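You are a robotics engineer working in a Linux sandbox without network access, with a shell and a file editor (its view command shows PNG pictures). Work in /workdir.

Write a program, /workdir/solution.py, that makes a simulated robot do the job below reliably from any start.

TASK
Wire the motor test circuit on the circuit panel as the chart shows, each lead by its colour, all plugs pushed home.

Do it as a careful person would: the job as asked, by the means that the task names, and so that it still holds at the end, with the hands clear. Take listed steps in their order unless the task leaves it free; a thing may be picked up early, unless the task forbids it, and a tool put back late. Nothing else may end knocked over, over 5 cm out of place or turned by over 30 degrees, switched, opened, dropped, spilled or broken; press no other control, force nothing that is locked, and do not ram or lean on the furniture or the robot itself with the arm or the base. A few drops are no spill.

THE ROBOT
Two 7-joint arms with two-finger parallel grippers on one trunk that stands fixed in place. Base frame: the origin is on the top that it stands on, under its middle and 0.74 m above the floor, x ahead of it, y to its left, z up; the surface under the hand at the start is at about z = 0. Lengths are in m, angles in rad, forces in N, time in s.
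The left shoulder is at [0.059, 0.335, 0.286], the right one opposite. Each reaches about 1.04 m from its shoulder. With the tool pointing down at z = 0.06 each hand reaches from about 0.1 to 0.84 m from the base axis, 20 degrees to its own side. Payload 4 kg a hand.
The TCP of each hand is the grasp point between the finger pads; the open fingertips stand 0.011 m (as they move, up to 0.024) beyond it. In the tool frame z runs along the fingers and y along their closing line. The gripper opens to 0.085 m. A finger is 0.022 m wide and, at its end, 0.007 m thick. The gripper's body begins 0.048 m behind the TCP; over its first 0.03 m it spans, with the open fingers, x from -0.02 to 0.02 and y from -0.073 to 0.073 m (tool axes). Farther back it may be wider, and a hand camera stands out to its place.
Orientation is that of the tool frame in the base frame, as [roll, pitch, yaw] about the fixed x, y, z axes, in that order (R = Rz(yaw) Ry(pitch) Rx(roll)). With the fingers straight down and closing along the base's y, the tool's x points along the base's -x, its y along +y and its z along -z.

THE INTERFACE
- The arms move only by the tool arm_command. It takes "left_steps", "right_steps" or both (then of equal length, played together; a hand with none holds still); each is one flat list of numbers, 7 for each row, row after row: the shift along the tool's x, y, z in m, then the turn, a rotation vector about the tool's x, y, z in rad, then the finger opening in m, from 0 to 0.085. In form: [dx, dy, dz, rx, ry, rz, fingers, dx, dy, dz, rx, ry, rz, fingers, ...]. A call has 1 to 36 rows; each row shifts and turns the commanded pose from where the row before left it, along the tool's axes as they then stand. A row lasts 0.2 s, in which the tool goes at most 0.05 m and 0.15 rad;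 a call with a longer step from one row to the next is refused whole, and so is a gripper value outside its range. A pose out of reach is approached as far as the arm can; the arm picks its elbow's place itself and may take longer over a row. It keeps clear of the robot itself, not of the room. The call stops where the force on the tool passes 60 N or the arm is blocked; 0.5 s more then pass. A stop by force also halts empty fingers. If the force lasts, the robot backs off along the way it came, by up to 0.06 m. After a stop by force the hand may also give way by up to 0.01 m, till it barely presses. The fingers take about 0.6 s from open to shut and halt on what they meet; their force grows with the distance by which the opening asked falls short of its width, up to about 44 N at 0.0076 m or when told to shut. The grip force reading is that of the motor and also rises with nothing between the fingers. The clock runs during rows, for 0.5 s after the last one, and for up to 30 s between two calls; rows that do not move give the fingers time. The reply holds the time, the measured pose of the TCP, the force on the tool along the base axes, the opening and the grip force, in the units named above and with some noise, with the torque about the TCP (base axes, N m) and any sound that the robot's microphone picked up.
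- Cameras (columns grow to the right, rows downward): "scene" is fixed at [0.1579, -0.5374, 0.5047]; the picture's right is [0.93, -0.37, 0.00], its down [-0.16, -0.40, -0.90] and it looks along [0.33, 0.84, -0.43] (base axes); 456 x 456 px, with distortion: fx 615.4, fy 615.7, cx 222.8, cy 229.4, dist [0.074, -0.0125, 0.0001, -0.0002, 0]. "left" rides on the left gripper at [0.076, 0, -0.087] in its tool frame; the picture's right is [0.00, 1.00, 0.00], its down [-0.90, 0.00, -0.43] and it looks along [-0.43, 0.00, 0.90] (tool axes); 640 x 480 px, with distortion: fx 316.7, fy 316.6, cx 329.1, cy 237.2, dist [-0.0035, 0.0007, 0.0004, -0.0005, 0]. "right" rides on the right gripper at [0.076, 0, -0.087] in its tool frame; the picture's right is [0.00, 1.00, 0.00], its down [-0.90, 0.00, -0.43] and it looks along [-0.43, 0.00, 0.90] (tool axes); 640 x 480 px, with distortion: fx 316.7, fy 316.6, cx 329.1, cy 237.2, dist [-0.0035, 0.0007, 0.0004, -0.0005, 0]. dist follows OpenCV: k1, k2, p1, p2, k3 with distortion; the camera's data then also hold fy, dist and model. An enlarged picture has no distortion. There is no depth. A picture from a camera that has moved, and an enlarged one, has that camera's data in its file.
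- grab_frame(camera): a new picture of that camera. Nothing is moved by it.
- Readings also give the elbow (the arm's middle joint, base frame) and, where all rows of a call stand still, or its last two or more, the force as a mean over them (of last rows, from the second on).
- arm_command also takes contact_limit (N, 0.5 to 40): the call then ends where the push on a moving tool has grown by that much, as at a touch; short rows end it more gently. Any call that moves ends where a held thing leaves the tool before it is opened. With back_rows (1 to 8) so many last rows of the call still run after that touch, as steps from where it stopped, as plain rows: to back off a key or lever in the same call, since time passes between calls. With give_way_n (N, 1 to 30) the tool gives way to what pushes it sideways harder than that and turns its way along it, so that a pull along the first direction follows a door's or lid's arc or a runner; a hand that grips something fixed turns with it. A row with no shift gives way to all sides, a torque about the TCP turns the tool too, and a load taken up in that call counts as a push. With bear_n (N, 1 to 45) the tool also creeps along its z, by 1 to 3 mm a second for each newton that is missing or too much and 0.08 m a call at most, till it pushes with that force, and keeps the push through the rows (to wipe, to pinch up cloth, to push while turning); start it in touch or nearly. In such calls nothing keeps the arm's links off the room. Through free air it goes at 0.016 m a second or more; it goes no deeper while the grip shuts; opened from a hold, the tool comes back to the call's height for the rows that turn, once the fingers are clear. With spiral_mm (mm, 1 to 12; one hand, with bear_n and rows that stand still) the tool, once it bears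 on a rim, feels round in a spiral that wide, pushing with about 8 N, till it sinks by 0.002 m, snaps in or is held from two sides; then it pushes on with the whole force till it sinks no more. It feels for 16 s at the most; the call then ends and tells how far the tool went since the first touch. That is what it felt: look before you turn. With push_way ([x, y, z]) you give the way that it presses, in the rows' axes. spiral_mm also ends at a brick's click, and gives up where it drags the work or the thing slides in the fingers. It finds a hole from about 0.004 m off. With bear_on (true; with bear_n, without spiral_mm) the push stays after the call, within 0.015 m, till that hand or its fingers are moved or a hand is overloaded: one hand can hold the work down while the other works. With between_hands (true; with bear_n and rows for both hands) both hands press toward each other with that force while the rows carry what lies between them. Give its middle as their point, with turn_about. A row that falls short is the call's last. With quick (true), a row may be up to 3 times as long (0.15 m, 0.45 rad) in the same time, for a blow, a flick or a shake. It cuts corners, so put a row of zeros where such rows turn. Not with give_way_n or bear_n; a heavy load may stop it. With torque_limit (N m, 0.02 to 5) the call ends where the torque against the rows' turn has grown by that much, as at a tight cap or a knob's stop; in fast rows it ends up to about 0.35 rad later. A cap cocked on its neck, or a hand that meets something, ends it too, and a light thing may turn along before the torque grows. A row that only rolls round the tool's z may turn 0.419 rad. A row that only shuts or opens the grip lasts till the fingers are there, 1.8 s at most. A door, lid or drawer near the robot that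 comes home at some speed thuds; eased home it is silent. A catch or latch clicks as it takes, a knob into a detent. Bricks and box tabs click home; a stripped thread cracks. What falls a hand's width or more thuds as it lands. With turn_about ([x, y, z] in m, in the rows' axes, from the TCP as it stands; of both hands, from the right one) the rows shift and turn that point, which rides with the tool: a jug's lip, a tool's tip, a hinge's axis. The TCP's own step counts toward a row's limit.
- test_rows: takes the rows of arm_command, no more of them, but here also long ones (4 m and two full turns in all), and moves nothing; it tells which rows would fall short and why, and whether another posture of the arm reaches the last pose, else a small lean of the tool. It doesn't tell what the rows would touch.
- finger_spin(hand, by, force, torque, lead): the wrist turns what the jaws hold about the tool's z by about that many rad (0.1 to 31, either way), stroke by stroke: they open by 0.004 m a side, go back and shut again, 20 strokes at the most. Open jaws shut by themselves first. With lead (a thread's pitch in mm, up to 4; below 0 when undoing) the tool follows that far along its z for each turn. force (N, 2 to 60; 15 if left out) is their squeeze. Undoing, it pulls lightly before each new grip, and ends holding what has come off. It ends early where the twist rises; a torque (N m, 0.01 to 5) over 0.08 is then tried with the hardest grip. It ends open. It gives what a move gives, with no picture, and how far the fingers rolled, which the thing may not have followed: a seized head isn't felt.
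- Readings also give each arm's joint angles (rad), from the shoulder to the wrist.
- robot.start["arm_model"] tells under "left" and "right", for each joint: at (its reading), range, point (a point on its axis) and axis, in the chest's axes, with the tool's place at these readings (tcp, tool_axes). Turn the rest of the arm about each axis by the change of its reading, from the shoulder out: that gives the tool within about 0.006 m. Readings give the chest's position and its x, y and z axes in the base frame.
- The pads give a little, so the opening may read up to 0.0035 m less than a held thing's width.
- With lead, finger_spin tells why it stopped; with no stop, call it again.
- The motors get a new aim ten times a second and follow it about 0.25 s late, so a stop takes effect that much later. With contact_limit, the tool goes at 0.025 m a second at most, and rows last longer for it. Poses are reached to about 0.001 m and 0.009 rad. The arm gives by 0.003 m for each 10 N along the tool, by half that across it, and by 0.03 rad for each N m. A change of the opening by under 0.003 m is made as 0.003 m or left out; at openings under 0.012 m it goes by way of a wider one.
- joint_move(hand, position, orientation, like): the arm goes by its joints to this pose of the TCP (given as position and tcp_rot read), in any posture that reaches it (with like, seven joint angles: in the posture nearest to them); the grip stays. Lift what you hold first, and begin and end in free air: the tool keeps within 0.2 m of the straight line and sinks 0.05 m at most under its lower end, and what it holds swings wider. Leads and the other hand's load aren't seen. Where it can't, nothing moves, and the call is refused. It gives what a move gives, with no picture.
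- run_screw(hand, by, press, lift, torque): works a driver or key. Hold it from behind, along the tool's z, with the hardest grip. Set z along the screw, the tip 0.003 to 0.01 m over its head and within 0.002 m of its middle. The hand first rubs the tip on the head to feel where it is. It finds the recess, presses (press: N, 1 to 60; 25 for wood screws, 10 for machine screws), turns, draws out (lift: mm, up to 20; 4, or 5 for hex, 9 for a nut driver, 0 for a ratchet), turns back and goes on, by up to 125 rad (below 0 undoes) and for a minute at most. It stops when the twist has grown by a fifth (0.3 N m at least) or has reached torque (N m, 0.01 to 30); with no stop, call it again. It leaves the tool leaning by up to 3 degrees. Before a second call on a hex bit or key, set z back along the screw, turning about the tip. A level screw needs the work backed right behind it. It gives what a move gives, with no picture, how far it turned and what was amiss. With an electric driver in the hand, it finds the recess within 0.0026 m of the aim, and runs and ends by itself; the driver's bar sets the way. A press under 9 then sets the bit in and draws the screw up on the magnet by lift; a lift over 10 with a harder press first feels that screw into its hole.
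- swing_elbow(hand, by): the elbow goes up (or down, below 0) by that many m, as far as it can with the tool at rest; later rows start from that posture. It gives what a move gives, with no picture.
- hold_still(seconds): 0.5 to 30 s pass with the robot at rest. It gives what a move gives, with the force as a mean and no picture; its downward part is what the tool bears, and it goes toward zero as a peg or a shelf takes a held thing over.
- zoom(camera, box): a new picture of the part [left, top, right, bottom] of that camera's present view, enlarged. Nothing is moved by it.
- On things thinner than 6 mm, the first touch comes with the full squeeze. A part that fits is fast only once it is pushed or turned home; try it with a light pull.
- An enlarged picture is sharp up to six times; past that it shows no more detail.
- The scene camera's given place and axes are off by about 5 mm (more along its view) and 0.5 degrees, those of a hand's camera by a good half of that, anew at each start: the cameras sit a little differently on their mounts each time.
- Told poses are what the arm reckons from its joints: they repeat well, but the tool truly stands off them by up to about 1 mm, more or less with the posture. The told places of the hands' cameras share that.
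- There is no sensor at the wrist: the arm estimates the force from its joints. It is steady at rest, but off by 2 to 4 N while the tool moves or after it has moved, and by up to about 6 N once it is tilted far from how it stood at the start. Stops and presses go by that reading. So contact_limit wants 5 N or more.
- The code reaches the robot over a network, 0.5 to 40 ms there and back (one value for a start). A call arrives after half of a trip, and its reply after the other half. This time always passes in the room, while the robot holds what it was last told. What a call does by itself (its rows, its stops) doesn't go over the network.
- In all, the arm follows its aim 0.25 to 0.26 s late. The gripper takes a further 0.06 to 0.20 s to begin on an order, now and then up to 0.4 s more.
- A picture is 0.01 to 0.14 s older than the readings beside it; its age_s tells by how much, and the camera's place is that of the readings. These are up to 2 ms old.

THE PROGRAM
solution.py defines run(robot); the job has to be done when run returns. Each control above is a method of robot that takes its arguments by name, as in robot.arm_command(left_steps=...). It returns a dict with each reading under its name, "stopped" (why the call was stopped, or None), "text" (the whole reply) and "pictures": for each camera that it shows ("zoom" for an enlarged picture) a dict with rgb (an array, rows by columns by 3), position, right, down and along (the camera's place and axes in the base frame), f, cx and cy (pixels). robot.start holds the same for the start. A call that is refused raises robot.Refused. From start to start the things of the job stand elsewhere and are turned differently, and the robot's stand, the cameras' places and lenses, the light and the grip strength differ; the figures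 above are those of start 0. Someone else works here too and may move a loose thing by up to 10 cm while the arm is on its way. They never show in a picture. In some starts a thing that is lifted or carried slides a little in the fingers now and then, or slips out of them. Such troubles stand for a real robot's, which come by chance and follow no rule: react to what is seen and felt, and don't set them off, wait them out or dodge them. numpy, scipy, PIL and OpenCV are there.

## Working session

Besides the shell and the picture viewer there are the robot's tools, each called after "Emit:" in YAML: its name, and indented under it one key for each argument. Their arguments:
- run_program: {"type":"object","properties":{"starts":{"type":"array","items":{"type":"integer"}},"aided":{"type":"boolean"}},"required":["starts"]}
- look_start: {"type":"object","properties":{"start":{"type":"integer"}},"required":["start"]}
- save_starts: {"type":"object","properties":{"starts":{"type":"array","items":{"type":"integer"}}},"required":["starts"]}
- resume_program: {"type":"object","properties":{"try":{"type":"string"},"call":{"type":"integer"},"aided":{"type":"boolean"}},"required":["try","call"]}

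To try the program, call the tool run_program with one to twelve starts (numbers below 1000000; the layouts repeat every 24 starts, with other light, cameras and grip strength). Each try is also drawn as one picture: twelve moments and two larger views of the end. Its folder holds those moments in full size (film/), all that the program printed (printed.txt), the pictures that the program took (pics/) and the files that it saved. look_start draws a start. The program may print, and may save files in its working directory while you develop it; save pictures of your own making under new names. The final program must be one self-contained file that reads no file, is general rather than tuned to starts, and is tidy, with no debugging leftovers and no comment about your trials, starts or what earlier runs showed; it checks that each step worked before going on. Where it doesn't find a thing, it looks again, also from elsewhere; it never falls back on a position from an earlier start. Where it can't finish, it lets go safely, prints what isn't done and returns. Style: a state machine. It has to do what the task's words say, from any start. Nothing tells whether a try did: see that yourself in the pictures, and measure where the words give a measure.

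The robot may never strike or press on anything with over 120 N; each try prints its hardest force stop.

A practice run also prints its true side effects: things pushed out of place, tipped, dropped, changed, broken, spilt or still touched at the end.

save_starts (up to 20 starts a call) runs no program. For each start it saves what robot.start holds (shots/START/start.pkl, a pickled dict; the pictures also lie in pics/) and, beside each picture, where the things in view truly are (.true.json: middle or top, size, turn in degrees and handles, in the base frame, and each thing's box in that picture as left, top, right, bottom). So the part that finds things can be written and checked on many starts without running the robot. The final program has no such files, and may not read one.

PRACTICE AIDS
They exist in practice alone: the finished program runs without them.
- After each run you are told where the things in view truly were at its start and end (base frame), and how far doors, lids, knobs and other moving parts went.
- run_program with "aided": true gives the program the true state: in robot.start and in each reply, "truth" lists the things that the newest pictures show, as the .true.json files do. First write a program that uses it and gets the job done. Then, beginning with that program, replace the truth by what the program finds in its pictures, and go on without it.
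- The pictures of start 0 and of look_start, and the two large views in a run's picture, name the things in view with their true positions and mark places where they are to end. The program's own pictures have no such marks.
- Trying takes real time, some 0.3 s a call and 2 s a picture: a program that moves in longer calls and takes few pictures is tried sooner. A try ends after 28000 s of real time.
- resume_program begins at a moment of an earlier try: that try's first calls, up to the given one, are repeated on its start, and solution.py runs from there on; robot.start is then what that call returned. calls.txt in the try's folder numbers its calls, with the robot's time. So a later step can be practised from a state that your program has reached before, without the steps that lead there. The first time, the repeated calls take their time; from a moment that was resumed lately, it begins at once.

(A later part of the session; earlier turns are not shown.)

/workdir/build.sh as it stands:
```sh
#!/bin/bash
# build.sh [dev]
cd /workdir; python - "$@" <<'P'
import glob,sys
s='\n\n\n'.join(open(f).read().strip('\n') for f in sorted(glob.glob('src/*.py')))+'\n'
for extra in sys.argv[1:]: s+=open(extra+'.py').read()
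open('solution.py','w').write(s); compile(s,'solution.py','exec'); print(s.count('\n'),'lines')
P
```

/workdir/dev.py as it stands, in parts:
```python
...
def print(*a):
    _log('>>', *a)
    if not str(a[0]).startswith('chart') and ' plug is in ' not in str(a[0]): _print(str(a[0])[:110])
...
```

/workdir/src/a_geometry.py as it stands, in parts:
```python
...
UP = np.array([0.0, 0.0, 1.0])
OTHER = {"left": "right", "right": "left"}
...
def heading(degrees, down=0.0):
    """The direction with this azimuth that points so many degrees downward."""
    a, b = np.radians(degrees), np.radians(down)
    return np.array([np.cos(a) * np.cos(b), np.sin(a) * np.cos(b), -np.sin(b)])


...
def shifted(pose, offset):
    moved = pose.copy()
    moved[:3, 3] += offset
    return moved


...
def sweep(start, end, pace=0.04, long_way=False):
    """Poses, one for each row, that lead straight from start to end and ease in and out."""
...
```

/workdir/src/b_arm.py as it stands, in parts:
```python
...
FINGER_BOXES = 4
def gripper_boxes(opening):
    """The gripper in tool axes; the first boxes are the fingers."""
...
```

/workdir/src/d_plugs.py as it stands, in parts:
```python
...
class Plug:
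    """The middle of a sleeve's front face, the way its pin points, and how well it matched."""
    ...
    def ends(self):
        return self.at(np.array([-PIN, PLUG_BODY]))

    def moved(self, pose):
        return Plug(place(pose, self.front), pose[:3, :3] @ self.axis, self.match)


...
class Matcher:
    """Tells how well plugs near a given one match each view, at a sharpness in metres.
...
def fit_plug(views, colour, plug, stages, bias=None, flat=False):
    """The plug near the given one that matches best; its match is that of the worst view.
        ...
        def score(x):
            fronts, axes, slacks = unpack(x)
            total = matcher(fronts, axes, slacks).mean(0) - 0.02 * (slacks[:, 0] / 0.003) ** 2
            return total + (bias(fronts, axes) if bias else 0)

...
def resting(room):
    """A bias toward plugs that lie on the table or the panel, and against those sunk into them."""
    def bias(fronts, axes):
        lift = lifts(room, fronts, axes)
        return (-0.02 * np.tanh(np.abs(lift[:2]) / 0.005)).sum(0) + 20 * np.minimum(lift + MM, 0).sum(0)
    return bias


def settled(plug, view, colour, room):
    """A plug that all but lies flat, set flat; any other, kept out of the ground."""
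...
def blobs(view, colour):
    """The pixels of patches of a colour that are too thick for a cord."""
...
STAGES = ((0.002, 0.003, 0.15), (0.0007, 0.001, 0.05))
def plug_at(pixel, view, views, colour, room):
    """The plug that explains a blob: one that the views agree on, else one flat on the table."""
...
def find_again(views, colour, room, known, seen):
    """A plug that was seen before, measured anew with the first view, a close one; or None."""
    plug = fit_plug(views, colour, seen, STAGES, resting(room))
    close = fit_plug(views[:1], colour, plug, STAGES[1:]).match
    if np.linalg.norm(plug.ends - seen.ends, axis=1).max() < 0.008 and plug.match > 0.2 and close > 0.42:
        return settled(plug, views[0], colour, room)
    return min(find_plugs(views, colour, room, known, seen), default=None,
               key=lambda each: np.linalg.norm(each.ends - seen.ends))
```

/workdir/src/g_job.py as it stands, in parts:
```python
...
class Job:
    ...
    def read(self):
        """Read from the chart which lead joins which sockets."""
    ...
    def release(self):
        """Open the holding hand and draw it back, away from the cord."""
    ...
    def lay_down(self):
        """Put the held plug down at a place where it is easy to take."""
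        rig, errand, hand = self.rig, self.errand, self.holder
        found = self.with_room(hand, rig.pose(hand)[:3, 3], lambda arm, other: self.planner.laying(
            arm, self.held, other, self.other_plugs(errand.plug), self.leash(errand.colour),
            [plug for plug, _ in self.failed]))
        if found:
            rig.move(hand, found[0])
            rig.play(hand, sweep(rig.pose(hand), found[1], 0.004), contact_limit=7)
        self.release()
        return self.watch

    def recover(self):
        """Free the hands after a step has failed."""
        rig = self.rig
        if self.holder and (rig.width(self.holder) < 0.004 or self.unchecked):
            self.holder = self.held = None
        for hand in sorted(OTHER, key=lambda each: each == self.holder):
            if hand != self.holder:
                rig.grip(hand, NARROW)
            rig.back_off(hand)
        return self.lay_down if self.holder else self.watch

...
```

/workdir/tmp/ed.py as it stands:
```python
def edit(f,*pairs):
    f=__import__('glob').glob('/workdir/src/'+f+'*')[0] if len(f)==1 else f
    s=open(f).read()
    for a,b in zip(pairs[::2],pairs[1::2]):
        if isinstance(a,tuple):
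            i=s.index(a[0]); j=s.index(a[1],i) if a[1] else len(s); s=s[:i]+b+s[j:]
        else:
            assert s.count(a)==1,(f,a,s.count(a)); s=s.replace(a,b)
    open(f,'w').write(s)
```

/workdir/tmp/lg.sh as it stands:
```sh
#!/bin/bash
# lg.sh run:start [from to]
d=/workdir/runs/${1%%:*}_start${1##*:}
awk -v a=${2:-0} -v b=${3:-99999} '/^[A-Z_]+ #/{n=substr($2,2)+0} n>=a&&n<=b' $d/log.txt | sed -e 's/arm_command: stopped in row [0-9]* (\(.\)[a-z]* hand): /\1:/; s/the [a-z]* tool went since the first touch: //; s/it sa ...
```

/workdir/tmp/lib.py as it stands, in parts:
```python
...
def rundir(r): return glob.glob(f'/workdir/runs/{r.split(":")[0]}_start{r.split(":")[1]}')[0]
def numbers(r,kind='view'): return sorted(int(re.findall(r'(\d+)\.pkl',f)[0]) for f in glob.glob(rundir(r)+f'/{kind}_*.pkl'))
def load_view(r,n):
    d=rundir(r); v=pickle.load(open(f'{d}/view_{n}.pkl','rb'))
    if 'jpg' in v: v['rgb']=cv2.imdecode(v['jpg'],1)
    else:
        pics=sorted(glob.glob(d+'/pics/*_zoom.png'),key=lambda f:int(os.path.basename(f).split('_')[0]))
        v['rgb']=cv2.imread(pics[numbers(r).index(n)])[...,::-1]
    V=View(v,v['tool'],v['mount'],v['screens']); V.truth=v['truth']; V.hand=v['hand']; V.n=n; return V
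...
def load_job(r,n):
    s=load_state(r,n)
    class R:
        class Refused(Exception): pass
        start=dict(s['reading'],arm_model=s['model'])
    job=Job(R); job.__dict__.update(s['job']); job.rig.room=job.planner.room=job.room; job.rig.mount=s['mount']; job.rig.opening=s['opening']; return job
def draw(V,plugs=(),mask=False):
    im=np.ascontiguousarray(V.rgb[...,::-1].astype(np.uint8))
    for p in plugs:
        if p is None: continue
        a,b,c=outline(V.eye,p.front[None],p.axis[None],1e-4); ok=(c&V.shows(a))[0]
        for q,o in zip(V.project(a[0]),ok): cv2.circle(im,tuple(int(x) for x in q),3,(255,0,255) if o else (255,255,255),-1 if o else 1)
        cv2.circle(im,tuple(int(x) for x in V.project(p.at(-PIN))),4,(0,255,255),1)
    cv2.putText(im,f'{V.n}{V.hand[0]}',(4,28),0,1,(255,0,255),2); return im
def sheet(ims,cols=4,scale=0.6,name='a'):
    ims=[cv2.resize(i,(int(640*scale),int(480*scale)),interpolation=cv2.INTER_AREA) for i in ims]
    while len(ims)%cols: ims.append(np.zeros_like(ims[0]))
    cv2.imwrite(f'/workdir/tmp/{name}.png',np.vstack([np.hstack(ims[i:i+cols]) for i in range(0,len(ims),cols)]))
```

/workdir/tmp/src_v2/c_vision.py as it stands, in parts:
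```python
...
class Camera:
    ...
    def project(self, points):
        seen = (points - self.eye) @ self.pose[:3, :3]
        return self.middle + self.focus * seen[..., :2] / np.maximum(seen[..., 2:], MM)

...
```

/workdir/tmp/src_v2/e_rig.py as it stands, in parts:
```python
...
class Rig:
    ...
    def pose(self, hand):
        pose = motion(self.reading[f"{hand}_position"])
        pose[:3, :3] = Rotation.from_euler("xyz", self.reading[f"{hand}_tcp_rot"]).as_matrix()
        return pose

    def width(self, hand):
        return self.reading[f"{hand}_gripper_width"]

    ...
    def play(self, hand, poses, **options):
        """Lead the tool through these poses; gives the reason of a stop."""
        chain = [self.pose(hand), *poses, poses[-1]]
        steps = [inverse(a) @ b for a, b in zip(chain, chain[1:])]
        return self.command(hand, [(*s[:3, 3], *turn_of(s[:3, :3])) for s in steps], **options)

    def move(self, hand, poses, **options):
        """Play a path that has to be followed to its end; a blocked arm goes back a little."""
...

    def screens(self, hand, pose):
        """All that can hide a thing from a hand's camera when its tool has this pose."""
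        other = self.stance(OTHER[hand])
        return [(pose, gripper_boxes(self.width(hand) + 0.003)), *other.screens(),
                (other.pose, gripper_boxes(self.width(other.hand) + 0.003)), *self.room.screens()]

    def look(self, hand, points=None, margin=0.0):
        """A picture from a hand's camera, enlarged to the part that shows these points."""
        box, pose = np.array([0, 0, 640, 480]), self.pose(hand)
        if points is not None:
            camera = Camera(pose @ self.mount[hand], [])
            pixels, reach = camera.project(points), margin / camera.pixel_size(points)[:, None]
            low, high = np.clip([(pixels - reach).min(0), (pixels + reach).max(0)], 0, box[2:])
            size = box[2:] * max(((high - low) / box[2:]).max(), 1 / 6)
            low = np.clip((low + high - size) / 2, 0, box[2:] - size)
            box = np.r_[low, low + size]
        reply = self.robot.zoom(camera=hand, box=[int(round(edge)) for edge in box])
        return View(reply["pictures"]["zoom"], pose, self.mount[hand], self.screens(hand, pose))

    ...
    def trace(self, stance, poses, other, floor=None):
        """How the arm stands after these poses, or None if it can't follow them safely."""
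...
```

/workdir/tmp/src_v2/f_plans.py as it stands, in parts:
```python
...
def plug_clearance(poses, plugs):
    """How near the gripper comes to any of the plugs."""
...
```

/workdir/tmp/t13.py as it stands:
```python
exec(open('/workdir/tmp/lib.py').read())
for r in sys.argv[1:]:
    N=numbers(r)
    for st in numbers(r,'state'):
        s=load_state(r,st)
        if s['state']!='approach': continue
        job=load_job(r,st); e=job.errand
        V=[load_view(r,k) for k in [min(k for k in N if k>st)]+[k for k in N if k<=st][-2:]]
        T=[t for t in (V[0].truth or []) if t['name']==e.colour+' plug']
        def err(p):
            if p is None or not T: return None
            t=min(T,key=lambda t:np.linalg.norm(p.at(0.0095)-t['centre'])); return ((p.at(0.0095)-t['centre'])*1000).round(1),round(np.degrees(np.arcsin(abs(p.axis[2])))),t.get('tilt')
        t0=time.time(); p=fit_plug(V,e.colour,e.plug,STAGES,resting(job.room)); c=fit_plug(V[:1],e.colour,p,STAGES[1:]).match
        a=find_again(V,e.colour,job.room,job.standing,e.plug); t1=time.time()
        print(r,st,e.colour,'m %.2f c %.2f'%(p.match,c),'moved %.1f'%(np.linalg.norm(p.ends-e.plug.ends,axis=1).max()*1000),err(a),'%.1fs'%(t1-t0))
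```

View /workdir/tmp/a.png

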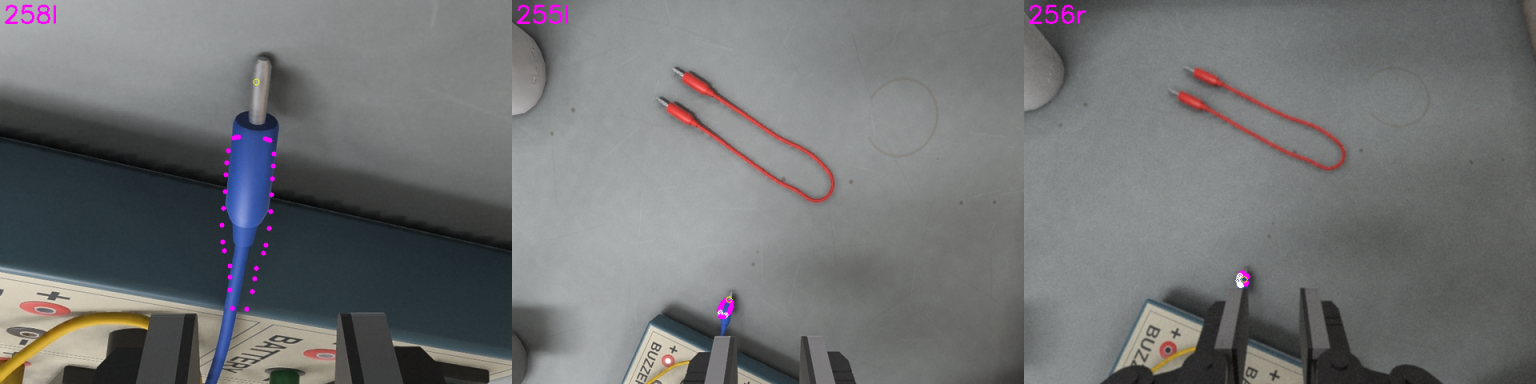

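```bash
cd /workdir; cat > tmp/t15.py <<'P'
exec(open('/workdir/tmp/lib.py').read())
r='013:5'
for n in (255,256,258):
    v=load_view(r,n); print(n,v.hand,v.eye,v.pose[:3,2],v.focus)
print(numbers(r)[60:90]); print(sorted(os.listdir(rundir(r)+'/pics'))[:200:10])
P
python tmp/t15.py
```

```text
255 left [0.363 0.181 0.455] [-0.037 -0.204 -0.978] 494.6
256 right [0.33  0.036 0.339] [ 0.03   0.207 -0.978] 419.3
258 left [0.322 0.259 0.107] [-0.083 -0.928 -0.364] 1068.8
[227, 234, 235, 244, 245, 246, 255, 256, 258, 262, 269, 270, 283, 284, 286, 293, 294, 307, 308, 311, 318, 319, 325, 326, 336, 337, 338, 339, 340, 341]
['000_left.json', '007_zoom.json', '022_zoom.json', '043_zoom.json', '067_zoom.json', '094_zoom.json', '120_zoom.json', '146_zoom.json', '164_zoom.json', '191_zoom.json', '212_zoom.json', '237_zoom.json', '251_zoom.json', '273_zoom.json', '296_zoom.json', '325_zoom.json', '350_zoom.json', '369_zoom.json', '384_zoom.json', '399_zoom.json']
```

```bash
cd /workdir; cat > tmp/e1.py <<'P'
exec(open('/workdir/tmp/ed.py').read())
edit('d',('''    plug = fit_plug(views, colour, seen, STAGES, resting(room))''','''        return settled(plug, views[0]'''),
'''    plug = max((fit_plug(views, colour, seen, stages, resting(room))
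                for stages in (STAGES, ((0.003, 0.005, 0.3), *STAGES), ((0.003, 0.005, 0.8), *STAGES))),
               key=lambda each: each.match)
    if plug.match > 0.3 and np.linalg.norm(plug.middle - seen.middle) < 0.012:
''')
edit('g','''        if found:
            rig.move(hand, found[0])
            rig.play(hand, sweep(rig.pose(hand), found[1], 0.004), contact_limit=7)
        self.release()
''','''        if found:
            rig.move(hand, found[0])
            rig.play(hand, sweep(rig.pose(hand), found[1], 0.004), contact_limit=7)
        else:
            self.sink(hand)
        self.release()
''','''    def recover(self):''','''    def sink(self, hand):
        """Lower the held plug as far as there is room under the hand."""
        rig, stance = self.rig, self.rig.stance(hand)
        for depth in np.arange(self.held.moved(stance.pose).ends[:, 2].min() - 0.004, 0.01, -0.008):
            path = sweep(stance.pose, shifted(stance.pose, -depth * UP), 0.005)
            if plug_clearance(path, self.standing) > 0.004 and rig.trace(stance, path, rig.stance(OTHER[hand])):
                rig.play(hand, path, contact_limit=7)
                return

    def recover(self):''')
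P
python tmp/e1.py;export OMP_NUM_THREADS=1 OPENBLAS_NUM_THREADS=1; python tmp/t13.py 013:9 013:19 013:5 | sed 's/array//; s/  */ /g' | awk '{print $1,$2,$10,$11,$12,$13,$14,$15,$16,$17}' | paste - - | cut -c1-150; ./build.sh dev
```

```text
013:9 25 (([ 0.6, -0.1, -0.5]), 0, 90) 0.4s 	013:9 57 (([ 0. , -0.8, -0.5]), 0, 90) 0.3s
013:9 87 (([ 0.6, -1.3, -0.5]), 0, 90) 0.3s 	013:9 117 (([-0.3, -1.5, -0.5]), 0, 90) 0.3s  
013:9 147 (([-0.7, -0.4, -0.5]), 0, 90) 0.4s  	013:9 184 (([-0.1, -1. , 0.9]), 38, 52) 0.4s 
013:9 198 (([-0.7, -0.9, 0.1]), 37, 52) 0.2s  	013:9 207 (([-0.7, -3.3, 3.4]), 38, 52) 0.3s  
013:9 221 (([-0.7, 0.1, -0.6]), 38, 52) 0.3s  	013:9 246 (([-0.1, -0.3, -0.5]), 0, 90) 0.3s  
013:9 276 (([-1. , -0.3, -0.5]), 0, 90) 0.3s 	013:9 335 (([-0.5, 0.3, 0. ]), 40, 52) 0.3s 
013:9 348 (([-0.2, 0.3, -0.6]), 38, 52) 0.3s  	013:9 362 (([-0.4, 0.4, -0.7]), 38, 52) 0.3s  
013:9 378 (([-1.1, -0.4, 1.5]), 29, 64) 0.4s  	013:19 28 (([ 0.9, -0.1, -0.5]), 0, 90) 0.4s 
013:19 60 (([-0.9, -0.1, 1. ]), 31, 62) 0.3s 	013:19 91 (([-0.2, -0.1, -0.5]), 0, 94) 0.3s  
013:19 121 (([ 0.7, 0.4, -0. ]), 9, 82) 0.3s	013:19 150 (([-0.4, 0.1, -0.5]), 0, 90) 0.3s  
013:19 174 (([-0.3, -0.4, -0.5]), 0, 87) 0.3s  	013:19 185 (([-0.2, -0.9, -0.5]), 0, 87) 0.3s  
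013:19 196 (([-0.6, -1.1, -0.5]), 0, 88) 0.3s  	013:19 209 (([-0.2, 0.4, -0.5]), 0, 88) 0.3s  
013:19 224 (([-1.3, -0.4, -0.5]), 0, 88) 0.3s  	013:19 239 (([-0.2, -0. , -0.5]), 0, 89) 0.3s 
013:19 250 (([-0.2, -0.6, -0.5]), 0, 88) 0.3s  	013:19 262 (([-0.1, -0.3, -0.5]), 0, 88) 0.3s  
013:19 277 (([-0.7, -0.3, -0.5]), 0, 90) 0.3s  	013:19 308 (([ 0.2, 0.1, -0.5]), 0, 90) 0.3s 
013:19 339 (([ 0.8, -0.3, -0.5]), 0, 90) 0.3s 	013:19 371 (([0.1, 0.3, 0.2]), 20, 71) 0.4s  
013:19 436 None 0.4s      	013:5 29 (([ 0.5, 0.2, -0.5]), 0, 90) 0.4s 
013:5 61 (([ 0.7, -0.1, -0.5]), 0, 90) 0.3s 	013:5 95 (([ 0.3, 0.5, -0.5]), 0, 90) 0.3s 
013:5 129 (([-0.4, -0.4, 1.2]), 15, 77) 0.3s  	013:5 157 (([-0.7, -1.3, -0.5]), 0, 90) 0.3s  
013:5 190 (([-1.1, -0.9, -0.5]), 0, 90) 0.4s  	013:5 225 (([-0.1, 0.4, -0.5]), 0, 88) 0.4s  
013:5 256 (([0.8, 9.6, 6.4]), 84, 56) 0.3s  	013:5 284 (([-0.2, -0.8, 0.6]), 21, 70) 0.3s  
013:5 308 (([-0.4, 0.1, 0.6]), 14, 77) 0.3s  	013:5 351 (([ 0.1, 0.1, -0.5]), 0, 90) 0.3s 
013:5 395 (([-0.5, 0.5, -0. ]), 22, 68) 0.2s 	
2121 lines
```

```bash
cd /workdir; cat > tmp/t15.py <<'P'
exec(open('/workdir/tmp/lib.py').read())
r='013:5'; st=256; N=numbers(r); job=load_job(r,st); e=job.errand
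V=[load_view(r,k) for k in [min(k for k in N if k>st)]+[k for k in N if k<=st][-2:]]
ax=heading(90,34); p=Plug(np.array([0.303,0.075,0.015])+0.0095*ax,ax)
p=fit_plug(V,'blue',p,STAGES,resting(job.room)); print(p,Matcher(V,'blue',p,0.0007)(p.front[None],p.axis[None]).ravel())
q=find_again(V,'blue',job.room,job.standing,e.plug); print(q,Matcher(V,'blue',q,0.0007)(q.front[None],q.axis[None]).ravel())
for px in blobs(V[0],'blue'): print(px,plug_at(px,V[0],V,'blue',job.room))
for v in V[1:]:
  for px in blobs(v,'blue'): print(v.n,px,plug_at(px,v,V[1:],'blue',job.room))
ims=[]
for pl in (p,q):
  for v in V:
    im=draw(v,[pl]); 
    if v is not V[0]:
        x,y=v.project(pl.middle).astype(int); im=cv2.resize(im[max(y-45,0):y+45,x-60:x+60],(640,480))
    ims.append(im)
sheet(ims,3,0.6)
P
python tmp/t15.py
```

```text
Plug(front=array([0.304, 0.081, 0.01 ]), axis=array([ 0.108,  0.762, -0.639]), match=np.float64(0.16735188255115646)) [0.778 0.532 0.151]
Plug(front=array([0.304, 0.086, 0.012]), axis=array([ 0.029,  0.108, -0.994]), match=np.float64(0.3813947724799315)) [ 0.518 -0.321 -0.323]
[314.549 195.556] Plug(front=array([0.303, 0.069, 0.006]), axis=array([0.168, 0.986, 0.   ]), match=np.float64(0.2924268275499344))
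255 [267.576 394.181] Plug(front=array([0.304, 0.079, 0.016]), axis=array([-0.061,  0.128, -0.99 ]), match=np.float64(0.48123568569620445))
256 [274.909 351.268] None
```

View /workdir/tmp/a.png

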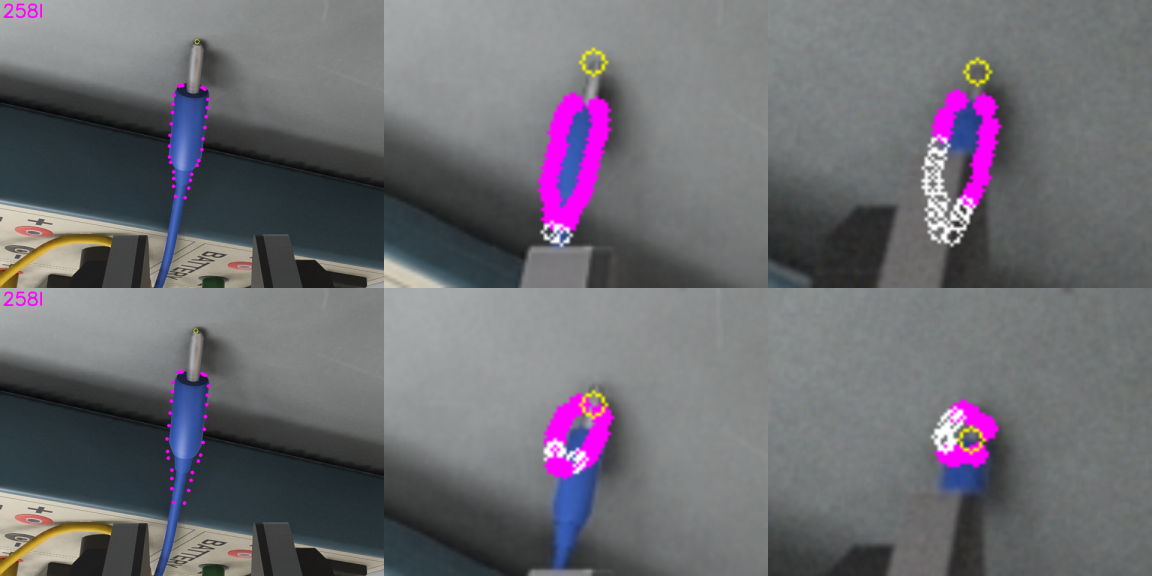

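```bash
cd /workdir; cat > tmp/e1.py <<'P'
exec(open('/workdir/tmp/ed.py').read())
edit('d','0.02 * (slacks[:, 0] / 0.003) ** 2','0.02 * (slacks[:, 0] / 0.0025) ** 4')
edit('e',('''    def screens(self, hand, pose):''','''    def look('''),
'''    def jaws(self, hand):
        """A gripper's boxes as its fingers stand; open ones are drawn a little thicker."""
        boxes = gripper_boxes(self.width(hand) + 0.003)
        inner = gripper_boxes(self.width(hand) - 0.002)[:FINGER_BOXES]
        return np.vstack([boxes, inner]) if self.opening[hand] else boxes

    def screens(self, hand, pose):
        """All that can hide a thing from a hand's camera when its tool has this pose."""
        other = self.stance(OTHER[hand])
        return [(pose, self.jaws(hand)), (other.pose, self.jaws(other.hand)), *other.screens(), *self.room.screens()]

''')
P
python tmp/e1.py;export OMP_NUM_THREADS=1 OPENBLAS_NUM_THREADS=1; python tmp/t13.py 013:9 013:5 | sed 's/array//; s/  */ /g' | awk '{print $1,$2,$10,$11,$12,$13,$14,$15,$16,$17}' | paste - - | cut -c1-150; ./build.sh dev
```

```text
013:9 25 (([ 0.6, -0.1, -0.5]), 0, 90) 0.3s 	013:9 57 (([ 0. , -0.8, -0.5]), 0, 90) 0.3s
013:9 87 (([ 0.6, -1.3, -0.5]), 0, 90) 0.3s 	013:9 117 (([-0.3, -1.5, -0.5]), 0, 90) 0.3s  
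013:9 147 (([-0.7, -0.4, -0.5]), 0, 90) 0.3s  	013:9 184 (([-0.1, -1. , 0.9]), 38, 52) 0.3s 
013:9 198 (([-0.7, -0.9, 0.1]), 37, 52) 0.3s  	013:9 207 (([-0.7, -3.2, 3.4]), 38, 52) 0.3s  
013:9 221 (([-0.7, 0.1, -0.6]), 38, 52) 0.3s  	013:9 246 (([-0.1, -0.3, -0.5]), 0, 90) 0.3s  
013:9 276 (([-1. , -0.3, -0.5]), 0, 90) 0.3s 	013:9 335 (([-0.5, 0.3, -0.1]), 39, 52) 0.3s  
013:9 348 (([-0.2, 0.3, -0.6]), 38, 52) 0.3s  	013:9 362 (([-0.4, 0.4, -0.7]), 38, 52) 0.3s  
013:9 378 (([-1.1, -0.4, 1.6]), 29, 64) 0.3s  	013:5 29 (([ 0.5, 0.2, -0.5]), 0, 90) 0.3s 
013:5 61 (([ 0.7, -0.1, -0.5]), 0, 90) 0.6s 	013:5 95 (([ 0.3, 0.5, -0.5]), 0, 90) 0.3s 
013:5 129 (([-0.4, -0.4, 1.2]), 15, 77) 0.3s  	013:5 157 (([-0.7, -1.3, -0.5]), 0, 90) 0.3s  
013:5 190 (([-1.1, -0.9, -0.5]), 0, 90) 0.3s  	013:5 225 (([-0.1, 0.4, -0.5]), 0, 88) 0.3s  
013:5 256 (([0.8, 9.7, 6.4]), 84, 56) 0.3s  	013:5 284 (([-0.1, -0.8, 0.6]), 21, 70) 0.3s  
013:5 308 (([-0.4, 0.1, 0.6]), 14, 77) 0.3s  	013:5 351 (([ 0.1, 0.1, -0.5]), 0, 90) 0.3s 
013:5 395 (([-0.6, 0.6, 0.1]), 23, 68) 0.2s  	
2126 lines
```

Emit:
run_program:
  starts: [1,2,3,4,6,7]
  aided: true

```text
start 1: the program ran to its end; ended at 561 s after 312 calls; force stops 0; side effects: none; picture: runs/014_start1/film.png
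truly, at the start (base frame, m): red patch lead middle [0.351, 0.553, 0.002]; red plug middle [0.243, 0.531, 0.006], turned -70.0 degrees; red plug middle [0.254, 0.499, 0.006], turned -70.0 degrees; yellow patch lead middle [0.379, 0.636, 0.002]; yellow plug middle [0.27, 0.618, 0.006], turned -72.0 degrees; yellow plug middle [0.28, 0.586, 0.006], turned -72.0 degrees; blue patch lead middle [0.555, 0.51, 0.002]; blue plug middle [0.445, 0.505, 0.006], turned -79.0 degrees; blue plug middle [0.452, 0.472, 0.006], turned -79.0 degrees; green patch lead middle [0.34, 0.399, 0.002]; green plug middle [0.23, 0.388, 0.006], turned -76.0 degrees; green plug middle [0.238, 0.355, 0.006], turned -76.0 degrees; wiring chart middle [0.555, 0.129, 0.133], turned -88.0 degrees; circuit panel middle [0.258, 0.176, 0.028], turned -87.0 degrees
truly, at the end (base frame, m): red patch lead middle [0.343, 0.225, 0.076]; red plug middle [0.29, 0.161, 0.05], turned -145.0 degrees; red plug middle [0.283, 0.281, 0.05], turned -69.0 degrees; yellow patch lead middle [0.238, 0.218, 0.076]; yellow plug middle [0.196, 0.189, 0.05], turned 31.0 degrees; yellow plug middle [0.288, 0.195, 0.05], turned -44.0 degrees; blue patch lead middle [0.142, 0.143, 0.09]; blue plug middle [0.201, 0.103, 0.05], turned -73.0 degrees; blue plug middle [0.198, 0.155, 0.05], turned 47.0 degrees; green patch lead middle [0.203, 0.168, 0.066]; green plug middle [0.204, 0.069, 0.05], turned 145.0 degrees; green plug middle [0.285, 0.247, 0.05], turned 24.0 degrees; circuit panel middle [0.258, 0.176, 0.028], turned -87.0 degrees; wiring chart middle [0.555, 0.129, 0.133], turned -88.0 degrees
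done: all plugs are home
t=561 calls=312

start 2: the program ran to its end; ended at 966 s after 501 calls; force stops 0; side effects: none; picture: runs/014_start2/film.png
truly, at the start (base frame, m): red patch lead middle [0.414, 0.503, 0.002]; red plug middle [0.311, 0.507, 0.006], turned -78.0 degrees; red plug middle [0.302, 0.472, 0.006], turned -78.0 degrees; yellow patch lead middle [0.509, 0.501, 0.004]; yellow plug middle [0.408, 0.535, 0.006], turned -99.0 degrees; yellow plug middle [0.397, 0.508, 0.006], turned -99.0 degrees; blue patch lead middle [0.4, 0.423, 0.002]; blue plug middle [0.291, 0.426, 0.006], turned -84.0 degrees; blue plug middle [0.294, 0.392, 0.006], turned -84.0 degrees; green patch lead middle [0.527, 0.352, 0.002]; green plug middle [0.426, 0.396, 0.006], turned -105.0 degrees; green plug middle [0.417, 0.364, 0.006], turned -105.0 degrees; wiring chart middle [0.598, 0.075, 0.133], turned -93.0 degrees; circuit panel middle [0.318, 0.178, 0.028], turned -90.0 degrees
truly, at the end (base frame, m): red patch lead middle [0.403, 0.222, 0.104]; red plug middle [0.349, 0.162, 0.05], turned -151.0 degrees; red plug middle [0.348, 0.282, 0.05], turned -73.0 degrees; yellow patch lead middle [0.329, 0.213, 0.069]; yellow plug middle [0.257, 0.195, 0.05], turned 76.0 degrees; yellow plug middle [0.349, 0.196, 0.05], turned -132.0 degrees; blue patch lead middle [0.242, 0.18, 0.083]; blue plug middle [0.257, 0.161, 0.05], turned 168.0 degrees; blue plug middle [0.257, 0.109, 0.05], turned 111.0 degrees; green patch lead middle [0.278, 0.157, 0.089]; green plug middle [0.257, 0.075, 0.05], turned -114.0 degrees; green plug middle [0.348, 0.248, 0.05], turned -67.0 degrees; circuit panel middle [0.318, 0.179, 0.028], turned -90.0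 degrees; wiring chart middle [0.598, 0.075, 0.133], turned -93.0 degrees
insert: the blue plug did not go into METER -
hand_over: the hands cannot meet
hand_over: the right hand has no free way
done: all plugs are home
t=966 calls=501

start 3: the program ran to its end; ended at 512 s after 293 calls; force stops 0; side effects: none; picture: runs/014_start3/film.png
truly, at the start (base frame, m): red patch lead middle [0.449, 0.609, 0.002]; red plug middle [0.342, 0.639, 0.006], turned -97.0 degrees; red plug middle [0.338, 0.606, 0.006], turned -97.0 degrees; yellow patch lead middle [0.377, 0.489, 0.002]; yellow plug middle [0.276, 0.534, 0.006], turned -105.0 degrees; yellow plug middle [0.268, 0.502, 0.006], turned -105.0 degrees; blue patch lead middle [0.409, 0.405, 0.002]; blue plug middle [0.307, 0.441, 0.006], turned -107.0 degrees; blue plug middle [0.297, 0.408, 0.006], turned -107.0 degrees; green patch lead middle [0.546, 0.402, 0.002]; green plug middle [0.443, 0.361, 0.006], turned -60.0 degrees; green plug middle [0.46, 0.332, 0.006], turned -60.0 degrees; circuit panel middle [0.327, 0.144, 0.028], turned -100.0 degrees; wiring chart middle [0.608, 0.099, 0.133], turned -92.0 degrees
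truly, at the end (base frame, m): red patch lead middle [0.415, 0.176, 0.096]; red plug middle [0.355, 0.123, 0.05], turned 81.0 degrees; red plug middle [0.375, 0.241, 0.05], turned -118.0 degrees; yellow patch lead middle [0.314, 0.202, 0.074]; yellow plug middle [0.27, 0.172, 0.05], turned 71.0 degrees; yellow plug middle [0.361, 0.156, 0.05], turned -20.0 degrees; blue patch lead middle [0.198, 0.113, 0.094]; blue plug middle [0.255, 0.087, 0.05], turned -40.0 degrees; blue plug middle [0.264, 0.138, 0.05], turned 39.0 degrees; green patch lead middle [0.305, 0.108, 0.073]; green plug middle [0.249, 0.053, 0.05], turned -58.0 degrees; green plug middle [0.369, 0.207, 0.05], turned -146.0 degrees; circuit panel middle [0.327, 0.144, 0.028], turned -100.0 degrees; teal t-shirt middle [0.332, -0.457, 0.044], its own corners (two of the hem, then the upper outer ends) [[0.324, -0.363, 0.004], [0.352, -0.468, 0.002], [0.204, -0.376, 0.012], [0.392, -0.388, 0.001]], the middle of its top edge [0.3, -0.568, 0.004], 12% lying open; wiring chart middle [0.608, 0.099, 0.133], turned -92.0 degrees
done: all plugs are home
t=512 calls=293

start 4: the program ran to its end; ended at 156 s after 164 calls; force stops 0; side effects: none; picture: runs/014_start4/film.png
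truly, at the start (base frame, m): red patch lead middle [0.413, 0.403, 0.002]; red plug middle [0.31, 0.363, 0.006], turned -57.0 degrees; red plug middle [0.328, 0.334, 0.006], turned -57.0 degrees; yellow patch lead middle [0.528, 0.278, 0.002]; yellow plug middle [0.418, 0.267, 0.006], turned -75.0 degrees; yellow plug middle [0.427, 0.234, 0.006], turned -75.0 degrees; blue patch lead middle [0.362, 0.137, 0.002]; blue plug middle [0.256, 0.148, 0.006], turned -96.0 degrees; blue plug middle [0.252, 0.114, 0.006], turned -96.0 degrees; green patch lead middle [0.537, 0.065, 0.002]; green plug middle [0.445, 0.127, 0.006], turned -116.0 degrees; green plug middle [0.431, 0.097, 0.006], turned -116.0 degrees; wiring chart middle [0.542, -0.226, 0.133], turned -94.0 degrees; circuit panel middle [0.274, -0.093, 0.028], turned -101.0 degrees
truly, at the end (base frame, m): red patch lead middle [0.413, 0.403, 0.002]; red plug middle [0.31, 0.363, 0.006], turned -57.0 degrees; red plug middle [0.328, 0.334, 0.006], turned -57.0 degrees; yellow patch lead middle [0.528, 0.278, 0.002]; yellow plug middle [0.418, 0.267, 0.006], turned -75.0 degrees; yellow plug middle [0.427, 0.234, 0.006], turned -75.0 degrees; blue patch lead middle [0.362, 0.137, 0.002]; blue plug middle [0.256, 0.148, 0.006], turned -96.0 degrees; blue plug middle [0.252, 0.114, 0.006], turned -96.0 degrees; green patch lead middle [0.537, 0.065, 0.002]; green plug middle [0.445, 0.127, 0.006], turned -116.0 degrees; green plug middle [0.431, 0.097, 0.006], turned -116.0 degrees; wiring chart middle [0.542, -0.226, 0.133], turned -94.0 degrees; circuit panel middle [0.274, -0.093, 0.028], turned -101.0 degrees; calculator middle [0.57, -0.63, 0.01], turned -82.0 degrees
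survey: the right hand did not arrive (stopped in row 2 (right hand): the arm was blocked (upper arm on someth
survey: the walls, the panel and the chart were not all found
survey: the right hand did not arrive (stopped in row 5 (right hand): the arm was blocked (forearm on somethin
survey: the walls, the panel and the chart were not all found
survey: the walls, the panel and the chart were not all found
survey: the right hand did not arrive (stopped in row 10 (right hand): the arm was blocked; the commanded pose
survey: the right hand did not arrive (stopped in row 8 (right hand): the arm was blocked; the commanded pose 
survey: the walls, the panel and the chart were not all found
survey: the walls, the panel and the chart were not all found
survey: the walls, the panel and the chart were not all found
survey: the right hand did not arrive (stopped in row 6 (right hand): the arm was blocked; the commanded pose 
survey: the walls, the panel and the chart were not all found
survey: the walls, the panel and the chart were not all found
not done: the chart was not read, and no lead is wired
t=156 calls=164

start 6: the program ran to its end; ended at 2480 s after 1308 calls; force stops 0; side effects: none; picture: runs/014_start6/film.png
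truly, at the start (base frame, m): red patch lead middle [0.323, 0.594, 0.002]; red plug middle [0.213, 0.592, 0.006], turned -80.0 degrees; red plug middle [0.218, 0.558, 0.006], turned -80.0 degrees; yellow patch lead middle [0.509, 0.604, 0.002]; yellow plug middle [0.402, 0.578, 0.006], turned -68.0 degrees; yellow plug middle [0.415, 0.547, 0.006], turned -68.0 degrees; blue patch lead middle [0.327, 0.446, 0.002]; blue plug middle [0.233, 0.504, 0.006], turned -113.0 degrees; blue plug middle [0.22, 0.473, 0.006], turned -113.0 degrees; green patch lead middle [0.532, 0.361, 0.002]; green plug middle [0.429, 0.402, 0.006], turned -103.0 degrees; green plug middle [0.421, 0.369, 0.006], turned -103.0 degrees; wiring chart middle [0.544, 0.105, 0.133], turned -91.0 degrees; circuit panel middle [0.268, 0.162, 0.028], turned -116.0 degrees
truly, at the end (base frame, m): red patch lead middle [0.364, 0.167, 0.108]; red plug middle [0.289, 0.133, 0.05], turned 172.0 degrees; red plug middle [0.34, 0.242, 0.05], turned -70.0 degrees; yellow patch lead middle [0.269, 0.216, 0.069]; yellow plug middle [0.22, 0.204, 0.05], turned 30.0 degrees; yellow plug middle [0.303, 0.164, 0.05], turned -69.0 degrees; blue patch lead middle [0.134, 0.159, 0.09]; blue plug middle [0.183, 0.127, 0.05], turned -14.0 degrees; blue plug middle [0.206, 0.173, 0.05], turned 51.0 degrees; green patch lead middle [0.19, 0.179, 0.066]; green plug middle [0.168, 0.096, 0.05], turned 88.0 degrees; green plug middle [0.303, 0.25, 0.046], turned -15.0 degrees; circuit panel middle [0.268, 0.162, 0.028], turned -116.0 degrees; wiring chart middle [0.544, 0.105, 0.133], turned -91.0 degrees
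insert: the blue plug did not go into MOTOR +
watch: no plug was found that a hand can take
watch: no plug was found that a hand can take
watch: no plug was found that a hand can take
watch: no plug was found that a hand can take
watch: the right hand did not arrive (stopped in row 27 (right hand): the arm was blocked (upper arm on someth
watch: no plug was found that a hand can take
watch: no plug was found that a hand can take
watch: no plug was found that a hand can take
watch: no plug was found that a hand can take
watch: no plug was found that a hand can take
watch: no plug was found that a hand can take
watch: no plug was found that a hand can take
not done: green plug in BATTERY -, check of BATTERY -
t=2480 calls=1308

start 7: the program ran to its end; ended at 540 s after 309 calls; force stops 0; side effects: none; picture: runs/014_start7/film.png
truly, at the start (base frame, m): red patch lead middle [0.362, 0.492, 0.005]; red plug middle [0.252, 0.489, 0.006], turned -79.0 degrees; red plug middle [0.259, 0.456, 0.006], turned -79.0 degrees; yellow patch lead middle [0.5, 0.539, 0.002]; yellow plug middle [0.391, 0.523, 0.006], turned -72.0 degrees; yellow plug middle [0.401, 0.49, 0.006], turned -72.0 degrees; blue patch lead middle [0.609, 0.419, 0.002]; blue plug middle [0.501, 0.442, 0.006], turned -93.0 degrees; blue plug middle [0.499, 0.408, 0.006], turned -93.0 degrees; green patch lead middle [0.36, 0.382, 0.002]; green plug middle [0.249, 0.389, 0.006], turned -85.0 degrees; green plug middle [0.252, 0.355, 0.006], turned -85.0 degrees; circuit panel middle [0.311, 0.161, 0.028], turned -78.0 degrees; wiring chart middle [0.59, 0.02, 0.133], turned -83.0 degrees
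truly, at the end (base frame, m): red patch lead middle [0.383, 0.22, 0.09]; red plug middle [0.345, 0.151, 0.05], turned -142.0 degrees; red plug middle [0.32, 0.268, 0.05], turned -55.0 degrees; yellow patch lead middle [0.304, 0.202, 0.07]; yellow plug middle [0.248, 0.165, 0.05], turned 28.0 degrees; yellow plug middle [0.338, 0.184, 0.05], turned -122.0 degrees; blue patch lead middle [0.286, 0.089, 0.072]; blue plug middle [0.255, 0.132, 0.05], turned 63.0 degrees; blue plug middle [0.266, 0.081, 0.05], turned -53.0 degrees; green patch lead middle [0.318, 0.118, 0.066]; green plug middle [0.273, 0.048, 0.05], turned 60.0 degrees; green plug middle [0.327, 0.235, 0.05], turned -66.0 degrees; circuit panel middle [0.311, 0.161, 0.028], turned -78.0 degrees; wiring chart middle [0.59, 0.02, 0.133], turned -83.0 degrees
done: all plugs are home
t=540 calls=309
```

```bash
cd /workdir; bash tmp/lg.sh 014:4 | head -5; head -30 runs/014_start4/calls.txt | cut -c1-200; cat tmp/rv.py; python tmp/rv.py 4 0.5 014:4 1-22
```

```text
SURVEY#0 | #13 r:the arm was blocked (upper ar [] |>> survey: the right hand did not arrive (stopped in row 2 (right hand): the arm was blocked (upper arm on something outside); the commanded pose is now the measured one)
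SURVEY#14 |>> survey: the walls, the panel and the chart were not all found
SURVEY#28 | #35 r:the arm was blocked (forearm [] |>> survey: the right hand did not arrive (stopped in row 5 (right hand): the arm was blocked (forearm on something outside); the commanded pose is now the measured one)
SURVEY#36 |>> survey: the walls, the panel and the chart were not all found
1 1.5 s arm_command
2 3.1 s arm_command
3 3.1 s zoom
4 3.4 s zoom
5 6.8 s arm_command
6 6.8 s zoom
7 8.6 s arm_command
8 8.6 s zoom
9 10.0 s arm_command
10 10.0 s zoom
11 11.9 s arm_command
12 11.9 s zoom
13 13.7 s arm_command
14 14.6 s arm_command
15 15.5 s arm_command
16 16.4 s arm_command
17 16.4 s zoom
18 16.6 s zoom
19 17.9 s arm_command
20 17.9 s zoom
21 19.7 s arm_command
22 19.7 s zoom
23 21.1 s arm_command
24 21.1 s zoom
25 23.1 s arm_command
26 23.1 s zoom
27 25.6 s arm_command
28 25.7 s zoom
29 26.6 s arm_command
30 27.5 s arm_command
exec(open('/workdir/tmp/lib.py').read())
# rv.py cols scale run:start a-b c ... [run:start ...]
ims=[]
for a in sys.argv[3:]:
    if ':' in a: r=a; continue
    lo,hi=(a.split('-')*2)[:2]
    ims+=[draw(load_view(r,n)) for n in numbers(r) if int(lo)<=n<=int(hi)]
sheet(ims,int(sys.argv[1]),float(sys.argv[2]))
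```

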